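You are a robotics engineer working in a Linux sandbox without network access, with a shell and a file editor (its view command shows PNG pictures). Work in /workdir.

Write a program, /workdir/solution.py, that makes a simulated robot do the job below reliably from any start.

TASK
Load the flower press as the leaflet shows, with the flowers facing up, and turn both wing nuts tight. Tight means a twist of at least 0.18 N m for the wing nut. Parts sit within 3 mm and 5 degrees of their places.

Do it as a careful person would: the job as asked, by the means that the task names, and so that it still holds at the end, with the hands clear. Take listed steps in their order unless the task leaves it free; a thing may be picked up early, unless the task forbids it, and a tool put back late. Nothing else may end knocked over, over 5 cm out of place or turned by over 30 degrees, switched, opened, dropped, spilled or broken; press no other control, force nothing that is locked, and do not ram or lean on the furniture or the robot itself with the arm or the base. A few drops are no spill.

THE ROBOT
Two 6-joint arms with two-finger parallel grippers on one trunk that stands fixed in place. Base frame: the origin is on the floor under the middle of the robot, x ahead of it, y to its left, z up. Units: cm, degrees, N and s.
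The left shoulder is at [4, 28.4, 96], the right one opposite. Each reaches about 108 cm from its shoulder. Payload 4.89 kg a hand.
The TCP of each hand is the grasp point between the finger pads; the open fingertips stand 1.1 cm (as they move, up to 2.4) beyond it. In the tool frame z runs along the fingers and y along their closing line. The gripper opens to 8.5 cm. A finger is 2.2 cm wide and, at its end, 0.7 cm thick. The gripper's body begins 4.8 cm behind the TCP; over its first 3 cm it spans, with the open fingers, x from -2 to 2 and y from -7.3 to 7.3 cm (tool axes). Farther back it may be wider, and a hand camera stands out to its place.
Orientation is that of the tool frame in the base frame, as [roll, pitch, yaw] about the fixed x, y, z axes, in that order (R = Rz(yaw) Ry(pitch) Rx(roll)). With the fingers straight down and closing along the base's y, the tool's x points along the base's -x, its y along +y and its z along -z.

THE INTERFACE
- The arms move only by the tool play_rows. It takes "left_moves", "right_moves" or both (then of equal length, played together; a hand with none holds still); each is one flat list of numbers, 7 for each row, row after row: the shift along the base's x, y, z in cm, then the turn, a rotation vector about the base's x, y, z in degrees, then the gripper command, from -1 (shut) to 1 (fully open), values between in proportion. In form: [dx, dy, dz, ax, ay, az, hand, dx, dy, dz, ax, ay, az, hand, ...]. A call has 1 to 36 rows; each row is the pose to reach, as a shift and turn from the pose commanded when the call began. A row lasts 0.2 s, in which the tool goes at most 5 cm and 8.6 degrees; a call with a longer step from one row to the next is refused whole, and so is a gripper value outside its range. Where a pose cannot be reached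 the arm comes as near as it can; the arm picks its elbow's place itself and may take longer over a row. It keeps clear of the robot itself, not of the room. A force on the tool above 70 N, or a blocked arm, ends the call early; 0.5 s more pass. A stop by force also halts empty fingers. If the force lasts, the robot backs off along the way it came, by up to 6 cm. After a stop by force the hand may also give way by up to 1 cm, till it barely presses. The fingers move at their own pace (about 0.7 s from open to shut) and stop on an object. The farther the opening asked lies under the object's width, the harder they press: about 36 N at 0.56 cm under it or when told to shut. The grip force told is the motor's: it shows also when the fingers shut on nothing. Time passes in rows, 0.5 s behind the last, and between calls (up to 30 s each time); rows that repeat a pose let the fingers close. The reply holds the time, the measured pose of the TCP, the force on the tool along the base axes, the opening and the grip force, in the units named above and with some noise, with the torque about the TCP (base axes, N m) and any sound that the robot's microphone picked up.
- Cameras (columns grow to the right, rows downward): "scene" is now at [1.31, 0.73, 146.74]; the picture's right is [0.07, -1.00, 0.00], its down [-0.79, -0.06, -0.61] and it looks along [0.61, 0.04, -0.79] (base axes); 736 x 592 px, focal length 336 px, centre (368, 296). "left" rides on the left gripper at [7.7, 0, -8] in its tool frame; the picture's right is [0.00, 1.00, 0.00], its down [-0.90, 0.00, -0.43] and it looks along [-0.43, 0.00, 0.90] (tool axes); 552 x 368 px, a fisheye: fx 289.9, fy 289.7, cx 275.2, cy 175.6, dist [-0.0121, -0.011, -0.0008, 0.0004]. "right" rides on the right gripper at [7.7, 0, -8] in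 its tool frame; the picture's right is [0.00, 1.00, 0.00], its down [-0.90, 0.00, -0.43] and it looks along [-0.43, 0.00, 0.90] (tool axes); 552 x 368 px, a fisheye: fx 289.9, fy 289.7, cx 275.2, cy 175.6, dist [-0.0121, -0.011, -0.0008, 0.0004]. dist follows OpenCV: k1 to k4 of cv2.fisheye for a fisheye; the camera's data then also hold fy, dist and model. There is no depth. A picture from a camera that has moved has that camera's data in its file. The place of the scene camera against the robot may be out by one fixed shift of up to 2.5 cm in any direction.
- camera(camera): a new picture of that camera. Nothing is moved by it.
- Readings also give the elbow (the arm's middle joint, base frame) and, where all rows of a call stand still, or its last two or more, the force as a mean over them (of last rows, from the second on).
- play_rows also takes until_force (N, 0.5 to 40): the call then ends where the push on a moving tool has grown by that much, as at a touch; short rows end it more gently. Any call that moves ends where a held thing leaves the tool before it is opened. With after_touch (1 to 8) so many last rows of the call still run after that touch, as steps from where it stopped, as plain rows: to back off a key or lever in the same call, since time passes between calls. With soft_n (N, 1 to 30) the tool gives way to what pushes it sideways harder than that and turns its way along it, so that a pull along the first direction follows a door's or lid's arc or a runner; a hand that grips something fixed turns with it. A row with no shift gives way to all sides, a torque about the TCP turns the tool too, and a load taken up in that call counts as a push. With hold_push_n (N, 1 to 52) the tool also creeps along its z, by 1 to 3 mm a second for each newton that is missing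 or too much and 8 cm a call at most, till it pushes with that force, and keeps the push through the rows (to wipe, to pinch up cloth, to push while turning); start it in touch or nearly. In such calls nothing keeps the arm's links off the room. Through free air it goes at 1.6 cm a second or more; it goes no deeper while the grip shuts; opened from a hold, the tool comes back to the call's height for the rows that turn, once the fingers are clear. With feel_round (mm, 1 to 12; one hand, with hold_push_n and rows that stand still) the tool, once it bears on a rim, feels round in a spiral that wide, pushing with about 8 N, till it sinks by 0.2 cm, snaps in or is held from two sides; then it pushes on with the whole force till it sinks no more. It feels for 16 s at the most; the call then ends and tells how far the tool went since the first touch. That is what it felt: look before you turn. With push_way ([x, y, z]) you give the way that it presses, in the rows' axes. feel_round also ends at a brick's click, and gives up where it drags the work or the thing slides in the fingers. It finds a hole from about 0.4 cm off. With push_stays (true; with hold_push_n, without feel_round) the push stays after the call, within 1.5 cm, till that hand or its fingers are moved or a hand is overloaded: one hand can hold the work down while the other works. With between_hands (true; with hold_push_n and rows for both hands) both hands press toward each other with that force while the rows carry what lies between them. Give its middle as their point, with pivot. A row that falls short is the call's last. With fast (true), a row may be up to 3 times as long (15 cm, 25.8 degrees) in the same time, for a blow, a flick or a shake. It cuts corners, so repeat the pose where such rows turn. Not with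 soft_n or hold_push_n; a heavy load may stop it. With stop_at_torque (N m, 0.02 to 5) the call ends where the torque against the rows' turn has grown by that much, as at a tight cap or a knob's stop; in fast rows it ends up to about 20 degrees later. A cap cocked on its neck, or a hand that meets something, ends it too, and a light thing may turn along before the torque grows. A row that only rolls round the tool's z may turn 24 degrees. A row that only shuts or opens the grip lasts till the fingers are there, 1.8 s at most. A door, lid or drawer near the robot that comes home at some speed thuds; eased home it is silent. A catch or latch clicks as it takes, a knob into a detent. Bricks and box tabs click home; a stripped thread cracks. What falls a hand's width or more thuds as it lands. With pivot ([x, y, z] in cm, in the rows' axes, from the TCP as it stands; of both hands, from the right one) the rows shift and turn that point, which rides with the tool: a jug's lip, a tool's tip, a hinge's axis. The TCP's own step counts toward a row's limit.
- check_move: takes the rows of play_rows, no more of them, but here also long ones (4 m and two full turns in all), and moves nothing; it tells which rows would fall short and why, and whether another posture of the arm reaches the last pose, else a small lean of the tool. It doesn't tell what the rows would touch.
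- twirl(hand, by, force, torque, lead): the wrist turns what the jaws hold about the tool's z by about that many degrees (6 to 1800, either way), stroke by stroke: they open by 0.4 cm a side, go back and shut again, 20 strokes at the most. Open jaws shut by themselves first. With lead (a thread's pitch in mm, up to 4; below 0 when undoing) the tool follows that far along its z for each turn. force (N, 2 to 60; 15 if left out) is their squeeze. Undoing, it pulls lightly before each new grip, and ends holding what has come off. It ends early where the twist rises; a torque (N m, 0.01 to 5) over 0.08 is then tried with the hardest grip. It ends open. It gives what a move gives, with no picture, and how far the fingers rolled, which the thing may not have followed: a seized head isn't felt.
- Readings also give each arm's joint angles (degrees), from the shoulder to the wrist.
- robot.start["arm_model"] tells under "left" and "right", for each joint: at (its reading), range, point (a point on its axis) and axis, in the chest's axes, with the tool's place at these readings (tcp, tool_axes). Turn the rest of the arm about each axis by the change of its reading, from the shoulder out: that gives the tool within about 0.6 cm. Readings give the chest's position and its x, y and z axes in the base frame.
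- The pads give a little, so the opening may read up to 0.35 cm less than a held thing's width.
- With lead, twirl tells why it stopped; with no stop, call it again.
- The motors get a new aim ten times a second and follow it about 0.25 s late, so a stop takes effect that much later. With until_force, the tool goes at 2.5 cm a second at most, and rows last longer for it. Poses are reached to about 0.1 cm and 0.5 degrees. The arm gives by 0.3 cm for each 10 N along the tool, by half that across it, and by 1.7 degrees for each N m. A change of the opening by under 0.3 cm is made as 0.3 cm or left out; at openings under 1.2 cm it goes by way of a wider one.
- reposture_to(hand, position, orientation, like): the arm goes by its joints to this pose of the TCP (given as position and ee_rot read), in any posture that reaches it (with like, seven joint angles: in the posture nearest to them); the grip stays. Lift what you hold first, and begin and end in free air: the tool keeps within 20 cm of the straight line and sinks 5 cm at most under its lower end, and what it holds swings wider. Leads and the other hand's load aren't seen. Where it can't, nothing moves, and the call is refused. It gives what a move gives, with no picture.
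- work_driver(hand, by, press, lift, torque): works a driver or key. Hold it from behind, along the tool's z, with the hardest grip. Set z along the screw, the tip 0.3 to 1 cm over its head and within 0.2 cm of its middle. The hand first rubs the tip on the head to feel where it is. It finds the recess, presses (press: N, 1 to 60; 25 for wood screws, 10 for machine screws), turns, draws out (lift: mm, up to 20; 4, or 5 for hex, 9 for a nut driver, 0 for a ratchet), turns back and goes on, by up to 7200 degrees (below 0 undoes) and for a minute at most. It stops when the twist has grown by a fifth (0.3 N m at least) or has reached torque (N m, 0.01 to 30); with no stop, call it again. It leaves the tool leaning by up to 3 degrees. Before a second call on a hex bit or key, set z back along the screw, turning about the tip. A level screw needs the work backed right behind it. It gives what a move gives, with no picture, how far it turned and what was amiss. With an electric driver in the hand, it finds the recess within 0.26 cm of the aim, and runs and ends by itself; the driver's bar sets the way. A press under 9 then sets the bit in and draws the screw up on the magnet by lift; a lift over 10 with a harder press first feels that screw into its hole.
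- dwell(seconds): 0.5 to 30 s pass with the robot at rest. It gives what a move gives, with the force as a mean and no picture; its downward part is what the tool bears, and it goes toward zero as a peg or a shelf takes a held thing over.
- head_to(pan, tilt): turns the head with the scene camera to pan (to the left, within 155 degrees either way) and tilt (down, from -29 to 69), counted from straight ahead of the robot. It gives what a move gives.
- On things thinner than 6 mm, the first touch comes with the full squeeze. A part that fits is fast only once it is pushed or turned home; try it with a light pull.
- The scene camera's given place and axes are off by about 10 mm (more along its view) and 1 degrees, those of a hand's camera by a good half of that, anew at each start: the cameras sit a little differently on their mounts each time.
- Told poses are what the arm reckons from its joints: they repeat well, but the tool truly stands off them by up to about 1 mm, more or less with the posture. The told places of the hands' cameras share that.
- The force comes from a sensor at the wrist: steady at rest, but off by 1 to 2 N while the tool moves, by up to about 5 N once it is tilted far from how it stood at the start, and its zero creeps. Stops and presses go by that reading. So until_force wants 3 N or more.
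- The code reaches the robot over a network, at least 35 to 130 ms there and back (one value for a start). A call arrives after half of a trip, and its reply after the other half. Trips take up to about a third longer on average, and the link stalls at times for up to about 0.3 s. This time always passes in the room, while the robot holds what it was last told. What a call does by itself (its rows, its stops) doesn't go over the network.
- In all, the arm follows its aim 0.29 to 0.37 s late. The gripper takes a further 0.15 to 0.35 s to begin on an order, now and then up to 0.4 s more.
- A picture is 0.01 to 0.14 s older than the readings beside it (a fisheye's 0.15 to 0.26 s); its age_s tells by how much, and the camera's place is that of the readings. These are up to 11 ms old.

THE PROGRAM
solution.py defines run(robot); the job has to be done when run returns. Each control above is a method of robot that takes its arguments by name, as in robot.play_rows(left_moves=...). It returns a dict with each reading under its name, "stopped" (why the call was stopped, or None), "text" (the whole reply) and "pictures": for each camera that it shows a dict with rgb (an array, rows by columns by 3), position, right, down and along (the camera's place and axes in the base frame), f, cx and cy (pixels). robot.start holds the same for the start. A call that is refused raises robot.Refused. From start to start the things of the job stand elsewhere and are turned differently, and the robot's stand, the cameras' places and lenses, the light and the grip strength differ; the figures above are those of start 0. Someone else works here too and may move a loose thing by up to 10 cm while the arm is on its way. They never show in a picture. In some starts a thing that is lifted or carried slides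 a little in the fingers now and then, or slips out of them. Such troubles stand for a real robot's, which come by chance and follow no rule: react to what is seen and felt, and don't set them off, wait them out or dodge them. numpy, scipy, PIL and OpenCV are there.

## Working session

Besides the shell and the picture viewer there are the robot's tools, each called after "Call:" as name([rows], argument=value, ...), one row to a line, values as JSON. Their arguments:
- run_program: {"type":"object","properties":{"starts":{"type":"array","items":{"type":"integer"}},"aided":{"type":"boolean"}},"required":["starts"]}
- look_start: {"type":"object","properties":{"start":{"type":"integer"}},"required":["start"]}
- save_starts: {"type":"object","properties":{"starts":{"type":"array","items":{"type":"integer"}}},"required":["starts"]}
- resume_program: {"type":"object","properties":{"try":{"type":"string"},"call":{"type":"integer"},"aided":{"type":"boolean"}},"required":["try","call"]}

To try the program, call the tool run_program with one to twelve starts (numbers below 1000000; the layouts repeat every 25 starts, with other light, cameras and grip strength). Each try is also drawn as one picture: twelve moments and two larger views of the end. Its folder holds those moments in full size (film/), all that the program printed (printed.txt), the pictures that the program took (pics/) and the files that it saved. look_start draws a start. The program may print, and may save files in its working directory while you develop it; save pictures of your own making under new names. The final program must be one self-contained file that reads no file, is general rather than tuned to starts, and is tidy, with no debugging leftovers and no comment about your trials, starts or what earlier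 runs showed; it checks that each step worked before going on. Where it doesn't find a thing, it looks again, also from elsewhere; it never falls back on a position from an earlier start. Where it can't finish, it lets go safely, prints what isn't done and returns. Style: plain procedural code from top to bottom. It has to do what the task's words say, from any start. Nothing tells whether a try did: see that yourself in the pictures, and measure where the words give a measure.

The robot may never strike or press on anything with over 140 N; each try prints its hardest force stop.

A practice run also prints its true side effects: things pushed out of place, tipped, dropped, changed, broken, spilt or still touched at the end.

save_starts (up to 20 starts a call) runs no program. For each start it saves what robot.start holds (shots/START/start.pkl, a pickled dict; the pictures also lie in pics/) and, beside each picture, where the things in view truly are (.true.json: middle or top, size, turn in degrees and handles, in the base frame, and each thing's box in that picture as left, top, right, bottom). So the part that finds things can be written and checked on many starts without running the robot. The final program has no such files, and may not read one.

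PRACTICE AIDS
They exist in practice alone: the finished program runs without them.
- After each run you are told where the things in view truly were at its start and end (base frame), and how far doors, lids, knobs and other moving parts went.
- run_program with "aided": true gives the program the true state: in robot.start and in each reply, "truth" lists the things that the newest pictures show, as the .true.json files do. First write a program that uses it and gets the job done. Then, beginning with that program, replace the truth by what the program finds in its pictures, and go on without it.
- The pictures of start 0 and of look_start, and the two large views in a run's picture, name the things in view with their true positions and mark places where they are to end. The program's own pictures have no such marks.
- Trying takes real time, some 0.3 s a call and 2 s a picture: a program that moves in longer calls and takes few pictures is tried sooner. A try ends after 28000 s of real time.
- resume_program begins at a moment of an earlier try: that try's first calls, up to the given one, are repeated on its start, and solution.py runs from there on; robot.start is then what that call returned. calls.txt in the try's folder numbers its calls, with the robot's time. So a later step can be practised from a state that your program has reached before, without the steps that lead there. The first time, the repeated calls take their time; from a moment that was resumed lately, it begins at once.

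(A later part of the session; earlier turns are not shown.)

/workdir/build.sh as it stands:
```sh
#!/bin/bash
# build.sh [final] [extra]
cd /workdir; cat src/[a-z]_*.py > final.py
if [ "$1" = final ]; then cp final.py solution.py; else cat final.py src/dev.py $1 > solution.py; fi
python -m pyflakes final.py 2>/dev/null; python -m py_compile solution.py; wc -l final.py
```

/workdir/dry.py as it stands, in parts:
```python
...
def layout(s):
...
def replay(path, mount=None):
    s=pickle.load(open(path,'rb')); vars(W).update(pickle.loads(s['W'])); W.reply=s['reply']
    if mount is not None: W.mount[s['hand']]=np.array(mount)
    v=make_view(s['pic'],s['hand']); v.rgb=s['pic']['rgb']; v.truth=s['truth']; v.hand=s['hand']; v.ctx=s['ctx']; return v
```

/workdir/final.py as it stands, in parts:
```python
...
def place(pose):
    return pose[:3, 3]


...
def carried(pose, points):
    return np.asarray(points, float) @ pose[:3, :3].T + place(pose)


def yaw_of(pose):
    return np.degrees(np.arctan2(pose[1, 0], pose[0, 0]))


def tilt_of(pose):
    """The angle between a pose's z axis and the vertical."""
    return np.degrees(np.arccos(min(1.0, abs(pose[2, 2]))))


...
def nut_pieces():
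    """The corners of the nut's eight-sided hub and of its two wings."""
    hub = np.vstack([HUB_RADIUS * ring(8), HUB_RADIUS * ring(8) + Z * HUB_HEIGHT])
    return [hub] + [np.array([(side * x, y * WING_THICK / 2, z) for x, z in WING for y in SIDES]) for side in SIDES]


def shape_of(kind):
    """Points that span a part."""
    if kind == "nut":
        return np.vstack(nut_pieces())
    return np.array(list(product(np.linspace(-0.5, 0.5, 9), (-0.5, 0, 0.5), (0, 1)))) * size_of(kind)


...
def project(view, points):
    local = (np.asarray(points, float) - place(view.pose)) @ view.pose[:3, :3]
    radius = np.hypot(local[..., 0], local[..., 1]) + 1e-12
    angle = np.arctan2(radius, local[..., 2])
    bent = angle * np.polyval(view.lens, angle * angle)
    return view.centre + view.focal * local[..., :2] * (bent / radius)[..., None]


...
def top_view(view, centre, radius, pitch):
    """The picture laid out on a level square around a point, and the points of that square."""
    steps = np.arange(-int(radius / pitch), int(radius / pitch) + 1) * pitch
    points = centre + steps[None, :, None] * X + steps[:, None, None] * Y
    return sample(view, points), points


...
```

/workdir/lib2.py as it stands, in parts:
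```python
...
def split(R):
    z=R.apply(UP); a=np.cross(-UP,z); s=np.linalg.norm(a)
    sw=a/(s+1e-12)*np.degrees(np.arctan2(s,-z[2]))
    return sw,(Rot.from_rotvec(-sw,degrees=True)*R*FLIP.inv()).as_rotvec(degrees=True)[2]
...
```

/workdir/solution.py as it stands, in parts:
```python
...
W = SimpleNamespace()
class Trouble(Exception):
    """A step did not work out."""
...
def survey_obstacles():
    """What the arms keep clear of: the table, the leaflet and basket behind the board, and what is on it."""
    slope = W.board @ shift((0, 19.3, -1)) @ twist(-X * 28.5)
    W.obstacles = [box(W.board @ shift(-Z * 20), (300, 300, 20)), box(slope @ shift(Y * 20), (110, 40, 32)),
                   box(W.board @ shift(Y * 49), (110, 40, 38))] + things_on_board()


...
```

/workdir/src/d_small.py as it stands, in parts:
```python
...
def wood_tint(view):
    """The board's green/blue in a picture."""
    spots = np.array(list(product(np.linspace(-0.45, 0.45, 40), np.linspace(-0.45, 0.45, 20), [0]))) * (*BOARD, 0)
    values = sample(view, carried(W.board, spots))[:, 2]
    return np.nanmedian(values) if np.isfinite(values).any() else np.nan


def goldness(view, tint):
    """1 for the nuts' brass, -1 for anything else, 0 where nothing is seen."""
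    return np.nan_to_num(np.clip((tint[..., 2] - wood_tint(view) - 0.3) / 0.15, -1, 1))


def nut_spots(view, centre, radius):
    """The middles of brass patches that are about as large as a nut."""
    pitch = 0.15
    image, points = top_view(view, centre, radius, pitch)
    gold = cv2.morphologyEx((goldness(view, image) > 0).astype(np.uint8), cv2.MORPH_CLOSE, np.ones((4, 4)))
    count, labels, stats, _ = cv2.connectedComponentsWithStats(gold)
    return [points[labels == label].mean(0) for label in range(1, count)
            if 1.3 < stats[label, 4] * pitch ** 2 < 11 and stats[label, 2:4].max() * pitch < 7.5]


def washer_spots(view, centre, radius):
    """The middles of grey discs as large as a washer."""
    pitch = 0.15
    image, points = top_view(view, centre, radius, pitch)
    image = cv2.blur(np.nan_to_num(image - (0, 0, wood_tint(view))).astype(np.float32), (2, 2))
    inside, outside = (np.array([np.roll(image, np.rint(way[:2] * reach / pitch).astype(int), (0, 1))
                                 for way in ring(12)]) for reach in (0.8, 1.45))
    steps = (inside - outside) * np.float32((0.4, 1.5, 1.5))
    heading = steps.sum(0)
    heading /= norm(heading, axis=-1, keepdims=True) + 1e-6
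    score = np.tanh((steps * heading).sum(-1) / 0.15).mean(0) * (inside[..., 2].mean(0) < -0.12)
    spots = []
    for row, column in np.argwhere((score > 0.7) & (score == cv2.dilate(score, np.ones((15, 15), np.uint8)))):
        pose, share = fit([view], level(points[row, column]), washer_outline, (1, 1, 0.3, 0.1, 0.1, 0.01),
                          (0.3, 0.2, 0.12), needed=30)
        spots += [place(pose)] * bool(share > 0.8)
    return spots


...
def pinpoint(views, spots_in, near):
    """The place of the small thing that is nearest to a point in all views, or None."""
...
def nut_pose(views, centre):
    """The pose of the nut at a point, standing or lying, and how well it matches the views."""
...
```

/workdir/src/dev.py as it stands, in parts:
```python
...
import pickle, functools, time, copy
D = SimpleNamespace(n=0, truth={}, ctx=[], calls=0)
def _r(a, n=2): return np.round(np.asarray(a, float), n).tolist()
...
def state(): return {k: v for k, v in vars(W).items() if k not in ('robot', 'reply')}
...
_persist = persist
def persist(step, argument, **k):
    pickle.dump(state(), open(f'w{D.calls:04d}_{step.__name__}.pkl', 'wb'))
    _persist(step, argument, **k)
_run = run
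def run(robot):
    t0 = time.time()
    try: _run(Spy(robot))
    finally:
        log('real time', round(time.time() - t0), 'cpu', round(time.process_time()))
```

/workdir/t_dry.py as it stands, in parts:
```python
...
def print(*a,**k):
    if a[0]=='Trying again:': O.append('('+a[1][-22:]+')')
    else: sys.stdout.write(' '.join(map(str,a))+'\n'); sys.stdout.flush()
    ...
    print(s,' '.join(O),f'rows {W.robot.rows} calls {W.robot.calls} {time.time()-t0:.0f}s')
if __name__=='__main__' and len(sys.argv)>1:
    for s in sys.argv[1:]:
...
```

```bash
cd /workdir && python - <<'EOF'
p='src/d_small.py'; s=open(p).read()
a=s.index('def nut_spots('); b=s.index('def washer_spots(')
s=s[:a]+'''def nut_spots(view, centre, radius):
    """The middles of clearly brass patches that are about as large as a nut."""
    pitch = 0.15
    image, points = top_view(view, centre, radius, pitch)
    gold = cv2.morphologyEx((goldness(view, image) > 0).astype(np.uint8), cv2.MORPH_CLOSE, np.ones((4, 4)))
    count, labels, stats, _ = cv2.connectedComponentsWithStats(gold)
    patches = [labels == label for label in range(1, count)
               if 1.3 < stats[label, 4] * pitch ** 2 < 11 and stats[label, 2:4].max() * pitch < 7.5]
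    return [points[patch].mean(0) for patch in patches if np.nanpercentile(image[patch, 2], 80) > wood_tint(view) + 0.65]


'''+s[b:]
open(p,'w').write(s)
EOF
./build.sh; cat > t_n.py <<'EOF'
exec(open('dry.py').read())
layout(18)
def overlay(views,pose,z=5):
    ims=[]
    for v in views:
        c=project(v,carried(pose,Z*.8)); h=int(2.9*v.focal[0]/norm(place(pose)-place(v.pose))); sc=150/h
        M=np.array([[sc,0,150-sc*c[0]],[0,sc,150-sc*c[1]]]); im=cv2.warpAffine(v.rgb[...,::-1].copy(),M,(300,300),flags=cv2.INTER_CUBIC)
        for pc in nut_pieces():
            px=project(v,carried(pose,pc))@M[:,:2].T+M[:,2]; cv2.polylines(im,[cv2.convexHull((px*16).astype(np.int32))],True,(255,0,0),1,cv2.LINE_AA,4)
        ims.append(im)
    return np.hstack(ims+[np.zeros_like(ims[0])]*(3-len(ims)))
if __name__=='__main__':
  rows=[]
  for ns in ((45,53),(45,52,53)):
    vs=[replay(f'runs/026_start18/p{n:03d}.pkl') for n in ns]
    for near in ((35.6,-39,75.8),(40.3,-33.7,75.8)):
        t0=time.time(); c=pinpoint(vs,nut_spots,np.array(near)); p,q=nut_pose(vs,c)
        print(ns,c.round(2),carried(p,Z*.94).round(2),'tilt',tilt_of(p).round(1),'roll',np.degrees(np.arcsin(p[2,0])).round(1),'yaw',yaw_of(p).round(1),'under',carried(p,shape_of('nut'))[:,2].min().round(2),'q',round(q,2),round(time.time()-t0,1)); rows.append(overlay(vs,p))
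  cv2.imwrite('m.png',np.hstack([np.vstack(rows[:2]),np.vstack(rows[2:])]))
EOF
python t_n.py
```

```text
1718 final.py
(45, 53) [ 35.79 -38.81  75.66] [ 35.59 -39.04  75.67] tilt 89.2 roll 17.2 yaw -1.8 under 74.94 q 0.89 0.2
(45, 53) [ 40.43 -33.45  75.84] [ 40.27 -33.68  75.69] tilt 88.9 roll 19.5 yaw 27.4 under 74.95 q 0.91 0.3
(45, 52, 53) [ 35.78 -38.81  75.61] [ 35.59 -39.02  75.66] tilt 88.9 roll 17.8 yaw -2.7 under 74.93 q 0.92 0.3
(45, 52, 53) [ 40.43 -33.44  75.79] [ 40.26 -33.69  75.66] tilt 89.6 roll 17.9 yaw 28.8 under 74.95 q 0.91 0.3
```

View /workdir/m.png

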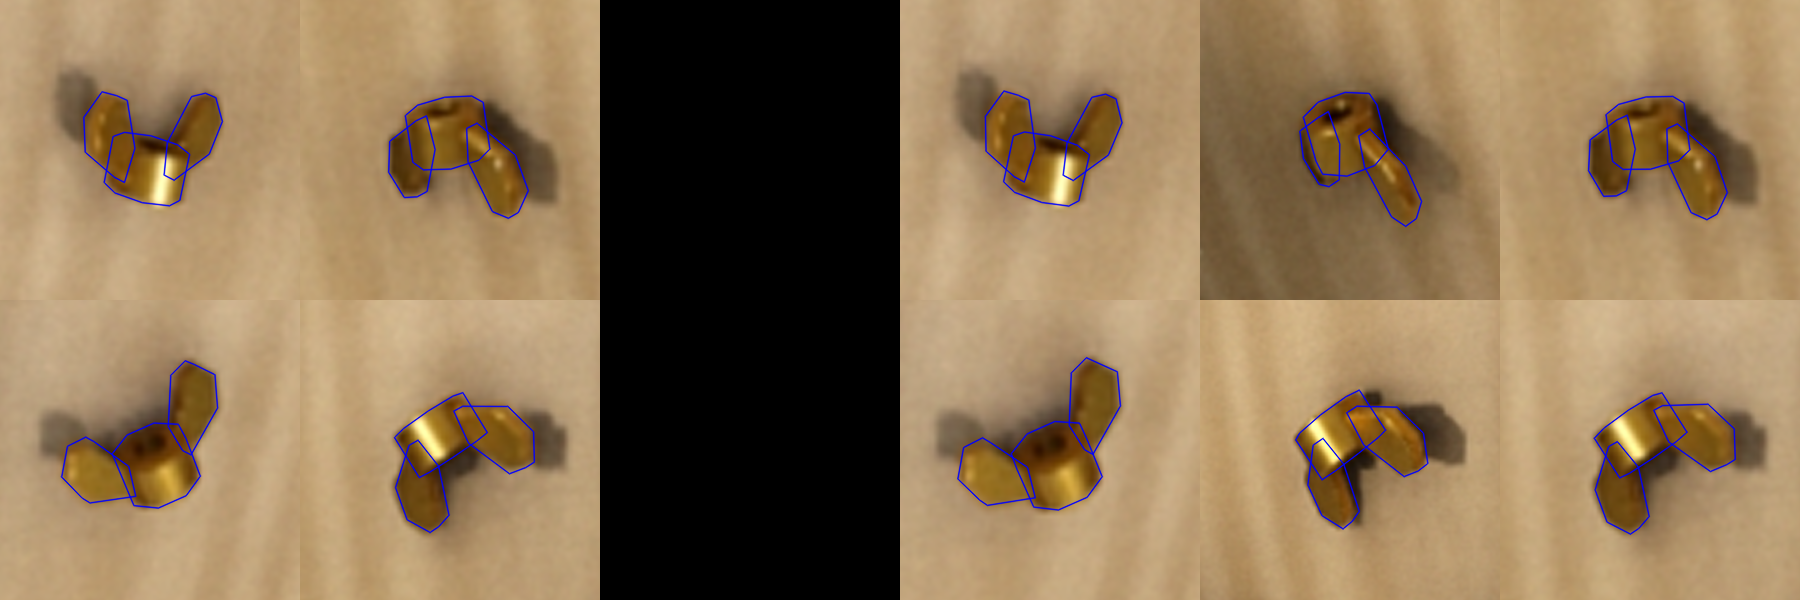

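```bash
cd /workdir && python - <<'EOF'
p='src/dev.py'; s=open(p).read()
s=s.replace('''    pickle.dump(state(), open(f'w{D.calls:04d}_{step.__name__}.pkl', 'wb'))
    _persist(step, argument, **k)
''','''    D.step += 1
    if D.step < D.skip: return
    pickle.dump(state(), open(f'w{D.step:02d}_{D.calls:04d}_{step.__name__}.pkl', 'wb'))
    _persist(step, argument, **k)
    if D.step >= D.last: raise Trouble('end of test')
''').replace("ctx=[], calls=0)","ctx=[], calls=0, step=0, skip=0, last=99)")
open(p,'w').write(s)
EOF
cat > resume.py <<'EOF'
"""resume.py RUN STEP [LAST] [extra.py]: builds solution.py that goes on from that step of that run."""
import sys,glob,base64,os,pickle
d=glob.glob(f'runs/{sys.argv[1]}*')[0]; f=glob.glob(f'{d}/w{int(sys.argv[2]):02d}_*.pkl')[0]; calls=int(os.path.basename(f).split('_')[1])
last=int(sys.argv[3]) if len(sys.argv)>3 else 99
open('extra.py','w').write(f'''
import base64
D.skip, D.last, D.calls = {int(sys.argv[2])}, {last}, {calls}
def begin(robot):
    vars(W).update(pickle.loads(base64.b64decode({base64.b64encode(open(f,'rb').read())!r})))
    W.robot, W.reply = robot, robot.start
    survey_obstacles()
def survey(): pass
'''+(open(sys.argv[4]).read() if len(sys.argv)>4 else ''))
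os.system('./build.sh extra.py'); print('try',os.path.basename(d),'call',calls)
EOF
./build.sh
```

```text
1718 final.py
```

Call:
run_program(starts=[1,18], aided=true)

```text
start 1: the program ran to its end; ended at 1868 s after 821 calls; force stops 0; side effects: none; picture: runs/027_start1/film.png
truly, at the start (base frame, cm): press base middle [67.7, 16.6, 78.2], turned -121.0 degrees; pink flower blotter middle [46.9, 23.6, 76.2], turned -45.0 degrees; plain blotter middle [52.9, 29.6, 76.2], turned -45.0 degrees; blue flower blotter middle [90.4, -7.9, 76.2], turned -45.0 degrees; plain blotter middle [41.0, 17.7, 76.2], turned -45.0 degrees; yellow flower blotter middle [58.8, 35.5, 76.3], turned -45.0 degrees; plain blotter middle [96.3, -2.0, 76.3], turned -45.0 degrees; press plate middle [84.4, -13.8, 76.6], turned -45.0 degrees; washer middle [76.0, -16.6, 75.9], turned -45.0 degrees; washer middle [81.7, -22.3, 75.9], turned -45.0 degrees; wing nut middle [74.4, 3.6, 75.8], turned -13.0 degrees; wing nut middle [70.8, 6.0, 75.8], turned -157.0 degrees; flower pressing board middle [68.6, 7.8, 75.1], turned -45.0 degrees; grey silicone mat middle [76.4, 12.5, 74.1], turned -135.0 degrees; large blue mat middle [100.1, -35.7, 74.0], turned -141.0 degrees
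truly, at the end (base frame, cm): press base middle [67.6, 16.6, 78.2], turned -121.0 degrees; pink flower blotter middle [67.6, 16.7, 77.0], turned 59.0 degrees; plain blotter middle [67.6, 16.7, 78.2], turned 59.0 degrees; blue flower blotter middle [67.7, 16.7, 77.8], turned 60.0 degrees; plain blotter middle [67.7, 16.7, 77.4], turned 59.0 degrees; yellow flower blotter middle [67.5, 16.6, 78.6], turned 59.0 degrees; plain blotter middle [67.6, 16.6, 79.0], turned 59.0 degrees; press plate middle [67.7, 16.7, 79.8], turned 59.0 degrees; washer middle [63.6, 9.8, 80.4], turned 104.0 degrees; washer middle [55.6, 3.6, 75.1], turned 135.0 degrees; wing nut middle [74.2, 3.7, 75.7], turned -13.0 degrees; wing nut middle [70.6, 5.9, 75.7], turned -157.0 degrees; cling film box middle [71.3, 63.6, 93.2], turned -135.0 degrees; transfer tape roll middle [73.7, 75.6, 90.7], turned -135.0 degrees; baking paper roll middle [75.7, 60.9, 88.7], turned -135.0 degrees
6.0, 74.7]), ('washer', [55.6, 3.7, 75.0])]
[718 p148] sight_washer left True [55.6, 3.75, 74.98] y0.00 t0.0 T[55.7, 3.6, 75.1] y136.0 t0
Trying again: the fingers did not get hold of the washer
[726 p148] recover recovered
[726 p148] find_small [('nut', [74.4, 4.1, 74.7]), ('nut', [70.8, 6.0, 74.7]), ('washer', [55.6, 3.8, 75.0])]
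[730 p150] sight_washer left True [55.56, 3.72, 74.99] y0.00 t0.0 T[55.7, 3.6, 75.1] y136.0 t0
Trying again: the fingers did not get hold of the washer
[738 p150] recover recovered
[738 p150] find_small [('nut', [74.4, 4.1, 74.7]), ('nut', [70.8, 6.0, 74.7]), ('washer', [55.6, 3.7, 75.0])]
[742 p152] sight_washer left True [55.6, 3.77, 75.03] y0.00 t0.0 T[55.7, 3.6, 75.1] y136.0 t0
Trying again: the fingers did not get hold of the washer
[751 p152] recover recovered
[751 p152] find_small [('nut', [74.4, 4.1, 74.7]), ('nut', [70.8, 6.0, 74.7]), ('washer', [55.6, 3.8, 75.0])]
[755 p154] sight_washer left True [55.56, 3.75, 74.99] y0.00 t0.0 T[55.7, 3.6, 75.1] y136.0 t0
Trying again: the fingers did not get hold of the washer
[763 p154] recover recovered
[763 p154] find_small [('nut', [74.4, 4.1, 74.7]), ('nut', [70.8, 6.0, 74.7]), ('washer', [55.6, 3.7, 75.0])]
[767 p156] sight_washer left True [55.55, 3.73, 74.95] y0.00 t0.0 T[55.7, 3.6, 75.1] y136.0 t0
Trying again: the fingers did not get hold of the washer
[776 p156] recover recovered
[776 p156] find_small [('nut', [74.4, 4.1, 74.7]), ('nut', [70.8, 6.0, 74.7]), ('washer', [55.6, 3.7, 75.0])]
[782 p158] sight_washer left True [55.59, 3.77, 74.99] y0.00 t0.0 T[55.6, 3.6, 75.1] y136.0 t0
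Trying again: the fingers did not get hold of the washer
[790 p158] recover recovered
[790 p158] find_small [('nut', [74.4, 4.1, 74.7]), ('nut', [70.8, 6.0, 74.7]), ('washer', [55.6, 3.8, 75.0])]
[794 p160] sight_washer left True [55.57, 3.73, 74.96] y0.00 t0.0 T[55.6, 3.6, 75.1] y136.0 t0
Trying again: the fingers did not get hold of the washer
[804 p160] recover recovered
[804 p160] find_small [('nut', [74.4, 4.1, 74.7]), ('nut', [70.8, 6.0, 74.7]), ('washer', [55.6, 3.7, 75.0])]
[810 p162] sight_washer left True [55.52, 3.76, 75.01] y0.00 t0.0 T[55.6, 3.6, 75.1] y136.0 t0
Trying again: the fingers did not get hold of the washer
[819 p162] recover recovered
Stopped: the fingers did not get hold of the washer. Not done: fitting a washer, starting a nut, running a nut down, starting a nut, running a nut down, tightening a nut, tightening a nut, tightening a nut.
[821 p162] real time 4178 cpu 83

start 18: the program ran to its end; ended at 1304 s after 577 calls; force stops 0; side effects: none; picture: runs/027_start18/film.png
truly, at the start (base frame, cm): press base middle [49.0, -38.0, 78.2], turned -90.0 degrees; pink flower blotter middle [39.9, -11.5, 76.2], turned -90.0 degrees; plain blotter middle [48.3, -11.5, 76.2], turned -90.0 degrees; blue flower blotter middle [48.3, -64.5, 76.2], turned -90.0 degrees; plain blotter middle [31.5, -11.5, 76.2], turned -90.0 degrees; yellow flower blotter middle [56.7, -11.5, 76.3], turned -90.0 degrees; plain blotter middle [56.7, -64.5, 76.3], turned -90.0 degrees; press plate middle [39.9, -64.5, 76.6], turned -90.0 degrees; washer middle [32.0, -60.5, 75.9], turned -90.0 degrees; washer middle [32.0, -68.5, 75.9], turned -90.0 degrees; wing nut middle [35.8, -39.1, 75.7], turned -2.0 degrees; wing nut middle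 [40.5, -33.6, 75.8], turned 28.0 degrees; flower press leaflet middle [73.5, -46.0, 87.4], turned -90.0 degrees; cling film box middle [85.4, -0.5, 93.2], turned -180.0 degrees; stencil wallet middle [85.0, -14.5, 90.7], turned -180.0 degrees; baking paper roll middle [86.5, -5.5, 88.8], turned -180.0 degrees
truly, at the end (base frame, cm): press base middle [48.6, -37.7, 78.2], turned -95.0 degrees; pink flower blotter middle [48.6, -37.5, 77.0], turned 85.0 degrees; plain blotter middle [48.5, -37.7, 77.4], turned 85.0 degrees; blue flower blotter middle [48.6, -37.5, 77.8], turned 84.0 degrees; plain blotter middle [48.5, -37.5, 79.0], turned 85.0 degrees; yellow flower blotter middle [48.5, -37.5, 78.6], turned 85.0 degrees; plain blotter middle [48.6, -37.5, 78.2], turned 85.0 degrees; press plate middle [48.6, -37.6, 79.8], turned 84.0 degrees; washer middle [47.9, -45.6, 80.5], turned -84.0 degrees; washer middle [49.3, -29.7, 80.5], turned -28.0 degrees; wing nut middle [49.3, -29.7, 81.6], turned 85.0 degrees; wing nut middle [47.9, -45.6, 81.5], turned -122.0 degrees
1.6] y112.0 t0 T[49.0, -37.7, 78.2] y-91.0 t0
[535 p85] turn_nut 1 False turned 1981 T0.32 w0.36 [49.17, -29.63, 84.03] T[49.1, -29.7, 81.6] y107.0 t0 T[49.0, -37.7, 78.2] y-91.0 t0
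[536 p85] turn_nut 1 False turned 1986 T0.35 w0.36 [49.18, -29.63, 84.02] T[49.1, -29.7, 81.5] y102.0 t0 T[49.0, -37.7, 78.2] y-91.0 t0
[537 p85] turn_nut 1 False turned 1991 T0.39 w0.36 [49.2, -29.63, 84.01] T[49.1, -29.7, 81.5] y97.0 t0 T[49.0, -37.7, 78.2] y-91.0 t0
[538 p85] turn_nut 1 False turned 1996 T0.45 w0.36 [49.23, -29.6, 83.99] T[49.2, -29.7, 81.5] y93.0 t0 T[49.0, -37.7, 78.2] y-91.0 t0
[541 p85] tighten 1 -> True at 1230.6
[543 p86] fit_base [48.89, -37.62, 74.94] y88.06 t0.0 q1.00 T[48.9, -37.7, 78.2] y-92.0 t0
[550 p86] pinch_wings room 52 free 0.02
[552 p86] turn_nut -1 False turned 1959 T0.11 w0.32 [48.62, -45.6, 84.1] T[48.6, -45.7, 81.5] y-73.0 t0 T[48.9, -37.7, 78.2] y-92.0 t0
[553 p86] turn_nut -1 False turned 1968 T0.19 w0.32 [48.68, -45.57, 84.07] T[48.6, -45.7, 81.5] y-81.0 t0 T[48.9, -37.7, 78.2] y-92.0 t0
[554 p86] turn_nut -1 False turned 1973 T0.23 w0.32 [48.68, -45.56, 84.06] T[48.6, -45.7, 81.5] y-85.0 t0 T[48.9, -37.7, 78.2] y-92.0 t0
[555 p86] turn_nut -1 False turned 1977 T0.24 w0.32 [48.69, -45.56, 84.05] T[48.6, -45.7, 81.5] y-90.0 t0 T[48.9, -37.7, 78.2] y-92.0 t0
[556 p86] turn_nut -1 False turned 1982 T0.3 w0.36 [48.7, -45.57, 84.04] T[48.6, -45.7, 81.5] y-95.0 t0 T[48.9, -37.7, 78.2] y-92.0 t0
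[557 p86] turn_nut -1 False turned 1987 T0.33 w0.36 [48.71, -45.58, 84.03] T[48.6, -45.7, 81.5] y-100.0 t0 T[48.9, -37.7, 78.2] y-92.0 t0
[558 p86] turn_nut -1 False turned 1992 T0.39 w0.36 [48.71, -45.58, 84.01] T[48.6, -45.7, 81.5] y-104.0 t0 T[48.9, -37.7, 78.2] y-92.0 t0
[559 p86] turn_nut -1 False turned 1997 T0.41 w0.36 [48.72, -45.58, 83.96] T[48.6, -45.7, 81.5] y-109.0 t0 T[48.9, -37.7, 78.2] y-92.0 t0
[560 p86] turn_nut -1 False turned 2002 T0.41 w0.36 [48.73, -45.6, 83.96] T[48.6, -45.7, 81.5] y-114.0 t0 T[48.9, -37.7, 78.2] y-92.0 t0
[561 p86] turn_nut -1 False turned 2007 T0.44 w0.36 [48.75, -45.6, 83.96] T[48.6, -45.7, 81.5] y-119.0 t0 T[49.0, -37.7, 78.2] y-93.0 t0
[564 p86] tighten -1 -> True at 1274.2
[566 p87] fit_base [49.01, -37.67, 74.92] y87.05 t0.0 q1.00 T[49.0, -37.7, 78.2] y-93.0 t0
[571 p87] pinch_wings room 189 free 0.01
[573 p87] turn_nut 1 False turned 2000 T0.46 w0.41 [49.45, -29.69, 83.94] T[49.4, -29.7, 81.5] y87.0 t0 T[48.8, -37.7, 78.2] y-94.0 t0
[576 p87] tighten 1 -> True at 1299.2
[577 p87] real time 4219 cpu 74
```

```bash
cd /workdir; ls runs | tail -3
```

```text
026_start18
027_start1
027_start18
```

```bash
cd /workdir; grep -v "fit_base" runs/027_start1/printed.txt | cut -c1-190 | head -100
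```

```text
[23 p10] calibrate left top 74.94 mount [-0.49, -0.66, 0.72, -0.26, 0.35, 0.65]
[42 p18] calibrate right top 75.04 mount [0.18, 0.11, -0.26, -0.42, 0.09, 0.0]
[42 p18] survey [('plate', [84.4, -13.9]), ('pink', [46.9, 23.8]), ('yellow', [58.8, 35.7]), ('blue', [90.4, -8.0]), ('plain', [40.9, 17.9]), ('plain', [52.9, 29.8]), ('plain', [96.5, -1.9])
[45 p19] sight_card left pink True [46.86, 23.73, 75.91] y-45.27 t0.0 T[46.9, 23.6, 76.2] y-45.0 t0
[50 p19] take left pink w5.4 f20.2 tilt 0 q[6.0, 14.0, 0.0, 133.0, 146.0, 90.0, -40.0]
[52 p20] check_grip pink d[-0.01, 0.02, -0.05] [-0.0, 0.1, -0.1] world [73.01, 13.55, 84.14] y-30.89 t0.1 T[73.1, 13.5, 84.4] y-31.0 t0
[58 p21] check_grip pink d[-0.01, -0.02, -0.04] [-0.0, -0.2, 0.1] world [73.03, 13.62, 84.2] y-30.65 t0.2 T[73.1, 13.5, 84.4] y-30.0 t0
[64 p22] check_grip pink d[0.02, 0.0, 0.05] [-0.0, -0.0, 0.0] world [72.99, 13.57, 84.09] y-30.78 t0.4 T[73.1, 13.5, 84.3] y-31.0 t0
[70 p23] check_grip pink d[-0.01, 0.02, -0.04] [-0.0, -0.1, 0.0] world [73.06, 13.58, 84.16] y-30.89 t0.4 T[73.2, 13.5, 84.4] y-31.0 t0
[76 p24] check_grip pink d[-0.12, 0.02, -0.06] [-0.0, -0.3, 0.1] world [67.55, 16.78, 80.34] y59.24 t0.2 T[67.6, 16.7, 80.5] y60.0 t0
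[81 p25] load_layer pink -> True at 229.5
[83 p26] sight_card left plain True [40.95, 17.84, 75.93] y-45.23 t0.0 T[41.0, 17.7, 76.2] y-45.0 t0
[88 p26] take left plain w5.4 f20.4 tilt 0 q[17.0, 13.0, 0.0, 133.0, 146.0, 90.0, 152.0]
[90 p27] check_grip plain d[0.0, -0.09, 0.03] [0.0, -0.0, -0.0] world [62.25, 20.04, 84.11] y-30.98 t0.3 T[62.3, 19.9, 84.4] y-31.0 t0
[99 p28] check_grip plain d[0.01, 0.02, 0.01] [0.0, 0.4, -0.0] world [62.25, 20.09, 84.09] y-31.08 t0.1 T[62.3, 20.0, 84.4] y-31.0 t0
[107 p29] check_grip plain d[0.11, -0.07, -0.09] [-0.0, -0.3, 0.1] world [67.6, 16.83, 80.42] y59.15 t0.1 T[67.7, 16.7, 80.6] y59.0 t0
[112 p30] load_layer plain -> True at 300.8
[116 p31] sight_card right blue True [90.32, -7.93, 76.06] y-45.12 t0.0 T[90.4, -7.9, 76.2] y-45.0 t0
[122 p31] take right blue w5.4 f20.2 tilt 8 q[16.0, 69.0, 0.0, 31.0, 104.0, 97.0, 61.0]
[124 p32] check_grip blue d[-0.03, 0.04, -0.04] [0.0, -0.0, 0.0] world [72.97, 13.37, 84.03] y-31.14 t8.0 T[73.0, 13.4, 84.2] y-31.0 t8
[128 p33] check_grip blue d[0.13, -0.06, -0.11] [0.0, -0.3, -0.0] world [67.63, 16.46, 80.37] y59.05 t0.4 T[67.7, 16.7, 80.4] y59.0 t0
[133 p34] load_layer blue -> True at 346.3
[136 p35] sight_card left plain True [52.77, 29.67, 75.96] y-45.25 t0.0 T[52.9, 29.6, 76.2] y-45.0 t0
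[141 p35] take left plain w5.4 f20.5 tilt 0 q[-2.0, 17.0, 0.0, 127.0, 144.0, 90.0, -47.0]
[143 p36] check_grip plain d[-0.01, 0.04, -0.04] [-0.0, -0.1, 0.1] world [73.12, 13.3, 84.13] y-30.89 t0.2 T[73.2, 13.2, 84.4] y-31.0 t0
[149 p37] check_grip plain d[-0.18, -0.1, -0.01] [-0.0, -0.1, 0.0] world [62.14, 20.23, 84.07] y148.96 t0.3 T[62.2, 20.1, 84.3] y149.0 t0
[154 p38] check_grip plain d[0.08, 0.1, -0.06] [0.0, 5.2, 0.2] world [67.54, 16.71, 80.44] y58.61 t5.7 T[67.6, 16.6, 80.6] y59.0 t6
[157 p39] check_grip plain d[-0.09, -0.1, 0.07] [-0.0, 0.1, -0.0] world [62.09, 20.14, 84.12] y148.35 t5.5 T[62.2, 20.0, 84.3] y149.0 t6
[163 p40] check_grip plain d[0.15, 0.12, -0.03] [-0.0, -0.0, -0.0] world [67.47, 16.71, 80.3] y59.06 t0.2 T[67.5, 16.7, 80.5] y59.0 t0
[168 p41] load_layer plain -> True at 423.1
[170 p42] sight_card left yellow True [58.7, 35.59, 75.99] y-45.25 t0.0 T[58.8, 35.5, 76.3] y-45.0 t0
[175 p42] take left yellow w5.4 f20.2 tilt 0 q[-9.0, 22.0, 0.0, 119.0, 141.0, 90.0, -54.0]
[177 p43] check_grip yellow d[0.02, 0.02, -0.01] [-0.0, 0.3, 0.1] world [72.92, 13.45, 84.15] y-31.17 t0.2 T[73.0, 13.4, 84.4] y-31.0 t0
[183 p44] check_grip yellow d[-0.18, -0.11, -0.03] [-0.0, -0.2, 0.1] world [62.09, 20.16, 84.1] y148.74 t0.2 T[62.1, 20.0, 84.3] y149.0 t0
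[187 p45] check_grip yellow d[0.06, 0.13, -0.03] [0.0, -0.4, 0.0] world [67.44, 16.68, 80.33] y59.09 t0.2 T[67.5, 16.6, 80.5] y59.0 t0
[192 p46] load_layer yellow -> True at 473.9
[194 p47] sight_card left plain True [96.3, -1.93, 75.97] y-45.19 t0.0 T[96.3, -2.0, 76.3] y-45.0 t0
[199 p47] take left plain w5.4 f21.1 tilt 20 q[14.0, 70.0, 0.0, 35.0, 122.0, 80.0, -29.0]
[205 p47] load_layer plain -> False at 505.2
[207 p48] sight_card left plain True [46.84, 23.87, 75.97] y134.85 t0.0 T[46.9, 23.7, 76.2] y135.0 t0
[212 p48] take left plain w5.4 f20.4 tilt 0 q[7.0, 15.0, 0.0, 130.0, 146.0, 90.0, 142.0]
[214 p49] check_grip plain d[0.02, -0.06, 0.01] [-0.0, -0.1, 0.1] world [62.18, 20.0, 84.08] y148.89 t0.4 T[62.2, 19.9, 84.3] y149.0 t0
[219 p50] check_grip plain d[0.07, 0.1, -0.05] [-0.0, 2.6, 0.1] world [67.48, 16.69, 80.29] y58.81 t2.8 T[67.5, 16.6, 80.5] y59.0 t3
Trying again: the press is not in sight
[241 p55] recover recovered
[243 p56] sight_card left plain True [46.79, 23.9, 75.93] y-45.26 t0.0 T[46.9, 23.8, 76.2] y-45.0 t0
[248 p56] take left plain w5.4 f20.5 tilt 0 q[6.0, 13.0, 0.0, 133.0, 146.0, 90.0, -40.0]
[250 p57] check_grip plain d[-0.05, 0.02, -0.06] [-0.0, 0.1, -0.0] world [72.97, 13.51, 84.16] y-31.30 t0.3 T[73.1, 13.4, 84.4] y-31.0 t0
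[257 p58] check_grip plain d[0.01, -0.02, -0.03] [-0.0, -0.2, 0.0] world [72.99, 13.63, 84.18] y-30.83 t0.2 T[73.1, 13.5, 84.4] y-31.0 t0
[263 p59] check_grip plain d[-0.2, -0.08, 0.04] [-0.0, -0.0, 0.0] world [62.01, 20.21, 84.13] y148.73 t0.5 T[62.1, 20.1, 84.4] y149.0 t0
Trying again: the press is not in sight
[288 p64] recover recovered
[290 p65] sight_card left plain True [46.77, 24.05, 75.91] y-45.19 t0.0 T[46.9, 23.9, 76.2] y-45.0 t0
[295 p65] take left plain w5.4 f20.2 tilt 0 q[6.0, 13.0, 0.0, 133.0, 146.0, 90.0, -39.0]
[297 p66] check_grip plain d[-0.03, 0.02, -0.07] [-0.0, -0.1, 0.3] world [72.95, 13.5, 84.16] y-31.36 t0.2 T[73.0, 13.4, 84.4] y-31.0 t0
Trying again: the press is not in sight
[323 p71] recover recovered
[325 p72] sight_card left plain True [46.88, 23.81, 75.92] y-45.52 t0.0 T[47.0, 23.7, 76.2] y-45.0 t0
[330 p72] take left plain w5.4 f20.6 tilt 0 q[6.0, 13.0, 0.0, 133.0, 146.0, 90.0, -40.0]
[332 p73] check_grip plain d[0.03, 0.02, -0.04] [-0.0, 0.2, -0.1] world [72.99, 13.57, 84.11] y-31.28 t0.4 T[73.1, 13.5, 84.4] y-31.0 t0
[339 p74] check_grip plain d[-0.03, 0.03, -0.02] [0.0, -0.3, 0.1] world [72.98, 13.54, 84.15] y-30.65 t0.3 T[73.1, 13.4, 84.4] y-30.0 t0
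[345 p75] check_grip plain d[0.0, -0.02, 0.01] [-0.0, 0.1, 0.1] world [73.01, 13.56, 84.03] y-30.83 t0.5 T[73.1, 13.5, 84.3] y-31.0 t0
Trying again: the press is not in sight
[372 p80] recover recovered
[374 p81] sight_card left plain True [46.87, 23.78, 75.91] y-45.38 t0.0 T[47.0, 23.7, 76.2] y-45.0 t0
[380 p81] take left plain w5.4 f20.9 tilt 0 q[6.0, 14.0, 0.0, 133.0, 146.0, 90.0, -40.0]
[382 p82] check_grip plain d[-0.02, -0.0, -0.09] [-0.0, -0.0, 0.1] world [72.97, 13.55, 84.21] y-31.36 t0.3 T[73.1, 13.4, 84.4] y-31.0 t0
Trying again: the press is not in sight
[408 p87] recover recovered
[410 p88] sight_card left plain True [46.93, 23.87, 75.88] y-45.56 t0.0 T[47.0, 23.8, 76.2] y-45.0 t0
[416 p88] take left plain w5.4 f20.5 tilt 0 q[6.0, 14.0, 0.0, 133.0, 146.0, 90.0, -40.0]
[418 p89] check_grip plain d[-0.02, 0.0, -0.1] [-0.0, 0.1, 0.3] world [72.95, 13.56, 84.2] y-31.14 t0.2 T[73.0, 13.5, 84.4] y-31.0 t0
Trying again: the press is not in sight
[445 p94] recover recovered
[447 p95] sight_card left plain True [46.93, 23.8, 75.91] y-45.02 t0.0 T[47.0, 23.7, 76.2] y-45.0 t0
[453 p95] take left plain w5.4 f20.7 tilt 0 q[6.0, 14.0, 0.0, 133.0, 146.0, 90.0, -39.0]
[455 p96] check_grip plain d[0.0, -0.03, -0.09] [-0.0, -0.1, -0.0] world [72.91, 13.49, 84.2] y-31.08 t0.2 T[73.0, 13.4, 84.4] y-31.0 t0
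[462 p97] check_grip plain d[0.01, 0.03, 0.02] [-0.0, -0.1, 0.0] world [72.95, 13.6, 84.22] y-30.80 t0.2 T[73.0, 13.5, 84.4] y-31.0 t0
Trying again: the press is not in sight
[488 p102] recover recovered
[490 p103] sight_card left plain True [46.89, 23.85, 75.91] y-45.22 t0.0 T[47.0, 23.8, 76.2] y-45.0 t0
[495 p103] take left plain w5.4 f20.2 tilt 0 q[6.0, 13.0, 0.0, 133.0, 146.0, 90.0, -39.0]
[497 p104] check_grip plain d[-0.02, -0.02, -0.09] [-0.0, -0.0, 0.1] world [73.02, 13.51, 84.12] y-31.12 t0.2 T[73.1, 13.4, 84.3] y-31.0 t0
Trying again: the press is not in sight
[524 p109] recover recovered
[526 p110] sight_card left plain True [46.9, 23.85, 75.93] y-45.62 t0.0 T[47.0, 23.7, 76.2] y-45.0 t0
[531 p110] take left plain w5.4 f19.8 tilt 0 q[6.0, 14.0, 0.0, 133.0, 146.0, 90.0, -40.0]
[533 p111] check_grip plain d[-0.01, -0.0, -0.0] [-0.0, 0.2, -0.1] world [72.91, 13.58, 84.12] y-31.21 t0.3 T[73.0, 13.5, 84.3] y-31.0 t0
[541 p112] check_grip plain d[0.0, -0.02, -0.02] [0.0, -0.1, -0.0] world [72.94, 13.52, 84.16] y-30.70 t0.2 T[73.0, 13.4, 84.4] y-30.0 t0
[547 p113] check_grip plain d[0.02, 0.03, -0.0] [-0.0, -0.1, 0.1] world [72.92, 13.6, 84.23] y-31.08 t0.2 T[73.0, 13.5, 84.4] y-31.0 t0
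[554 p114] check_grip plain d[-0.02, 0.01, -0.03] [-0.0, -0.1, -0.0] world [72.92, 13.56, 84.2] y-31.05 t0.1 T[73.0, 13.5, 84.4] y-31.0 t0
[558 p115] check_grip plain d[-0.14, 0.02, -0.04] [-0.0, -0.2, 0.0] world [67.56, 16.73, 80.28] y58.83 t0.1 T[67.6, 16.7, 80.4] y59.0 t0
[563 p116] load_layer plain -> True at 1282.1
[566 p117] sight_card right plate True [84.39, -13.87, 76.03] y-45.09 t0.0 T[84.4, -13.8, 76.6] y-45.0 t0
[571 p117] take right plate w5.4 f20.1 tilt 0 q[11.0, 56.0, 0.0, 55.0, 111.0, 90.0, 56.0]
[573 p118] check_grip plate d[-0.02, 0.1, -0.01] [-0.0, -0.3, -0.1] world [73.08, 13.54, 83.78] y-30.84 t0.3 T[73.1, 13.6, 84.3] y-31.0 t0
[577 p119] check_grip plate d[-0.06, -0.08, -0.05] [-0.0, 0.0, 0.1] world [67.72, 16.59, 80.34] y59.09 t0.1 T[67.7, 16.6, 80.9] y59.0 t0
[582 p120] load_layer plate -> True at 1323.1
[584 p121] find_small [('washer', [76.0, -16.7, 75.6]), ('nut', [74.4, 4.1, 74.7]), ('nut', [70.8, 6.0, 74.7])]
[588 p123] sight_washer right True [76.0, -16.64, 75.86] y0.00 t0.0 T[76.0, -16.6, 75.9] y-45.0 t0
```

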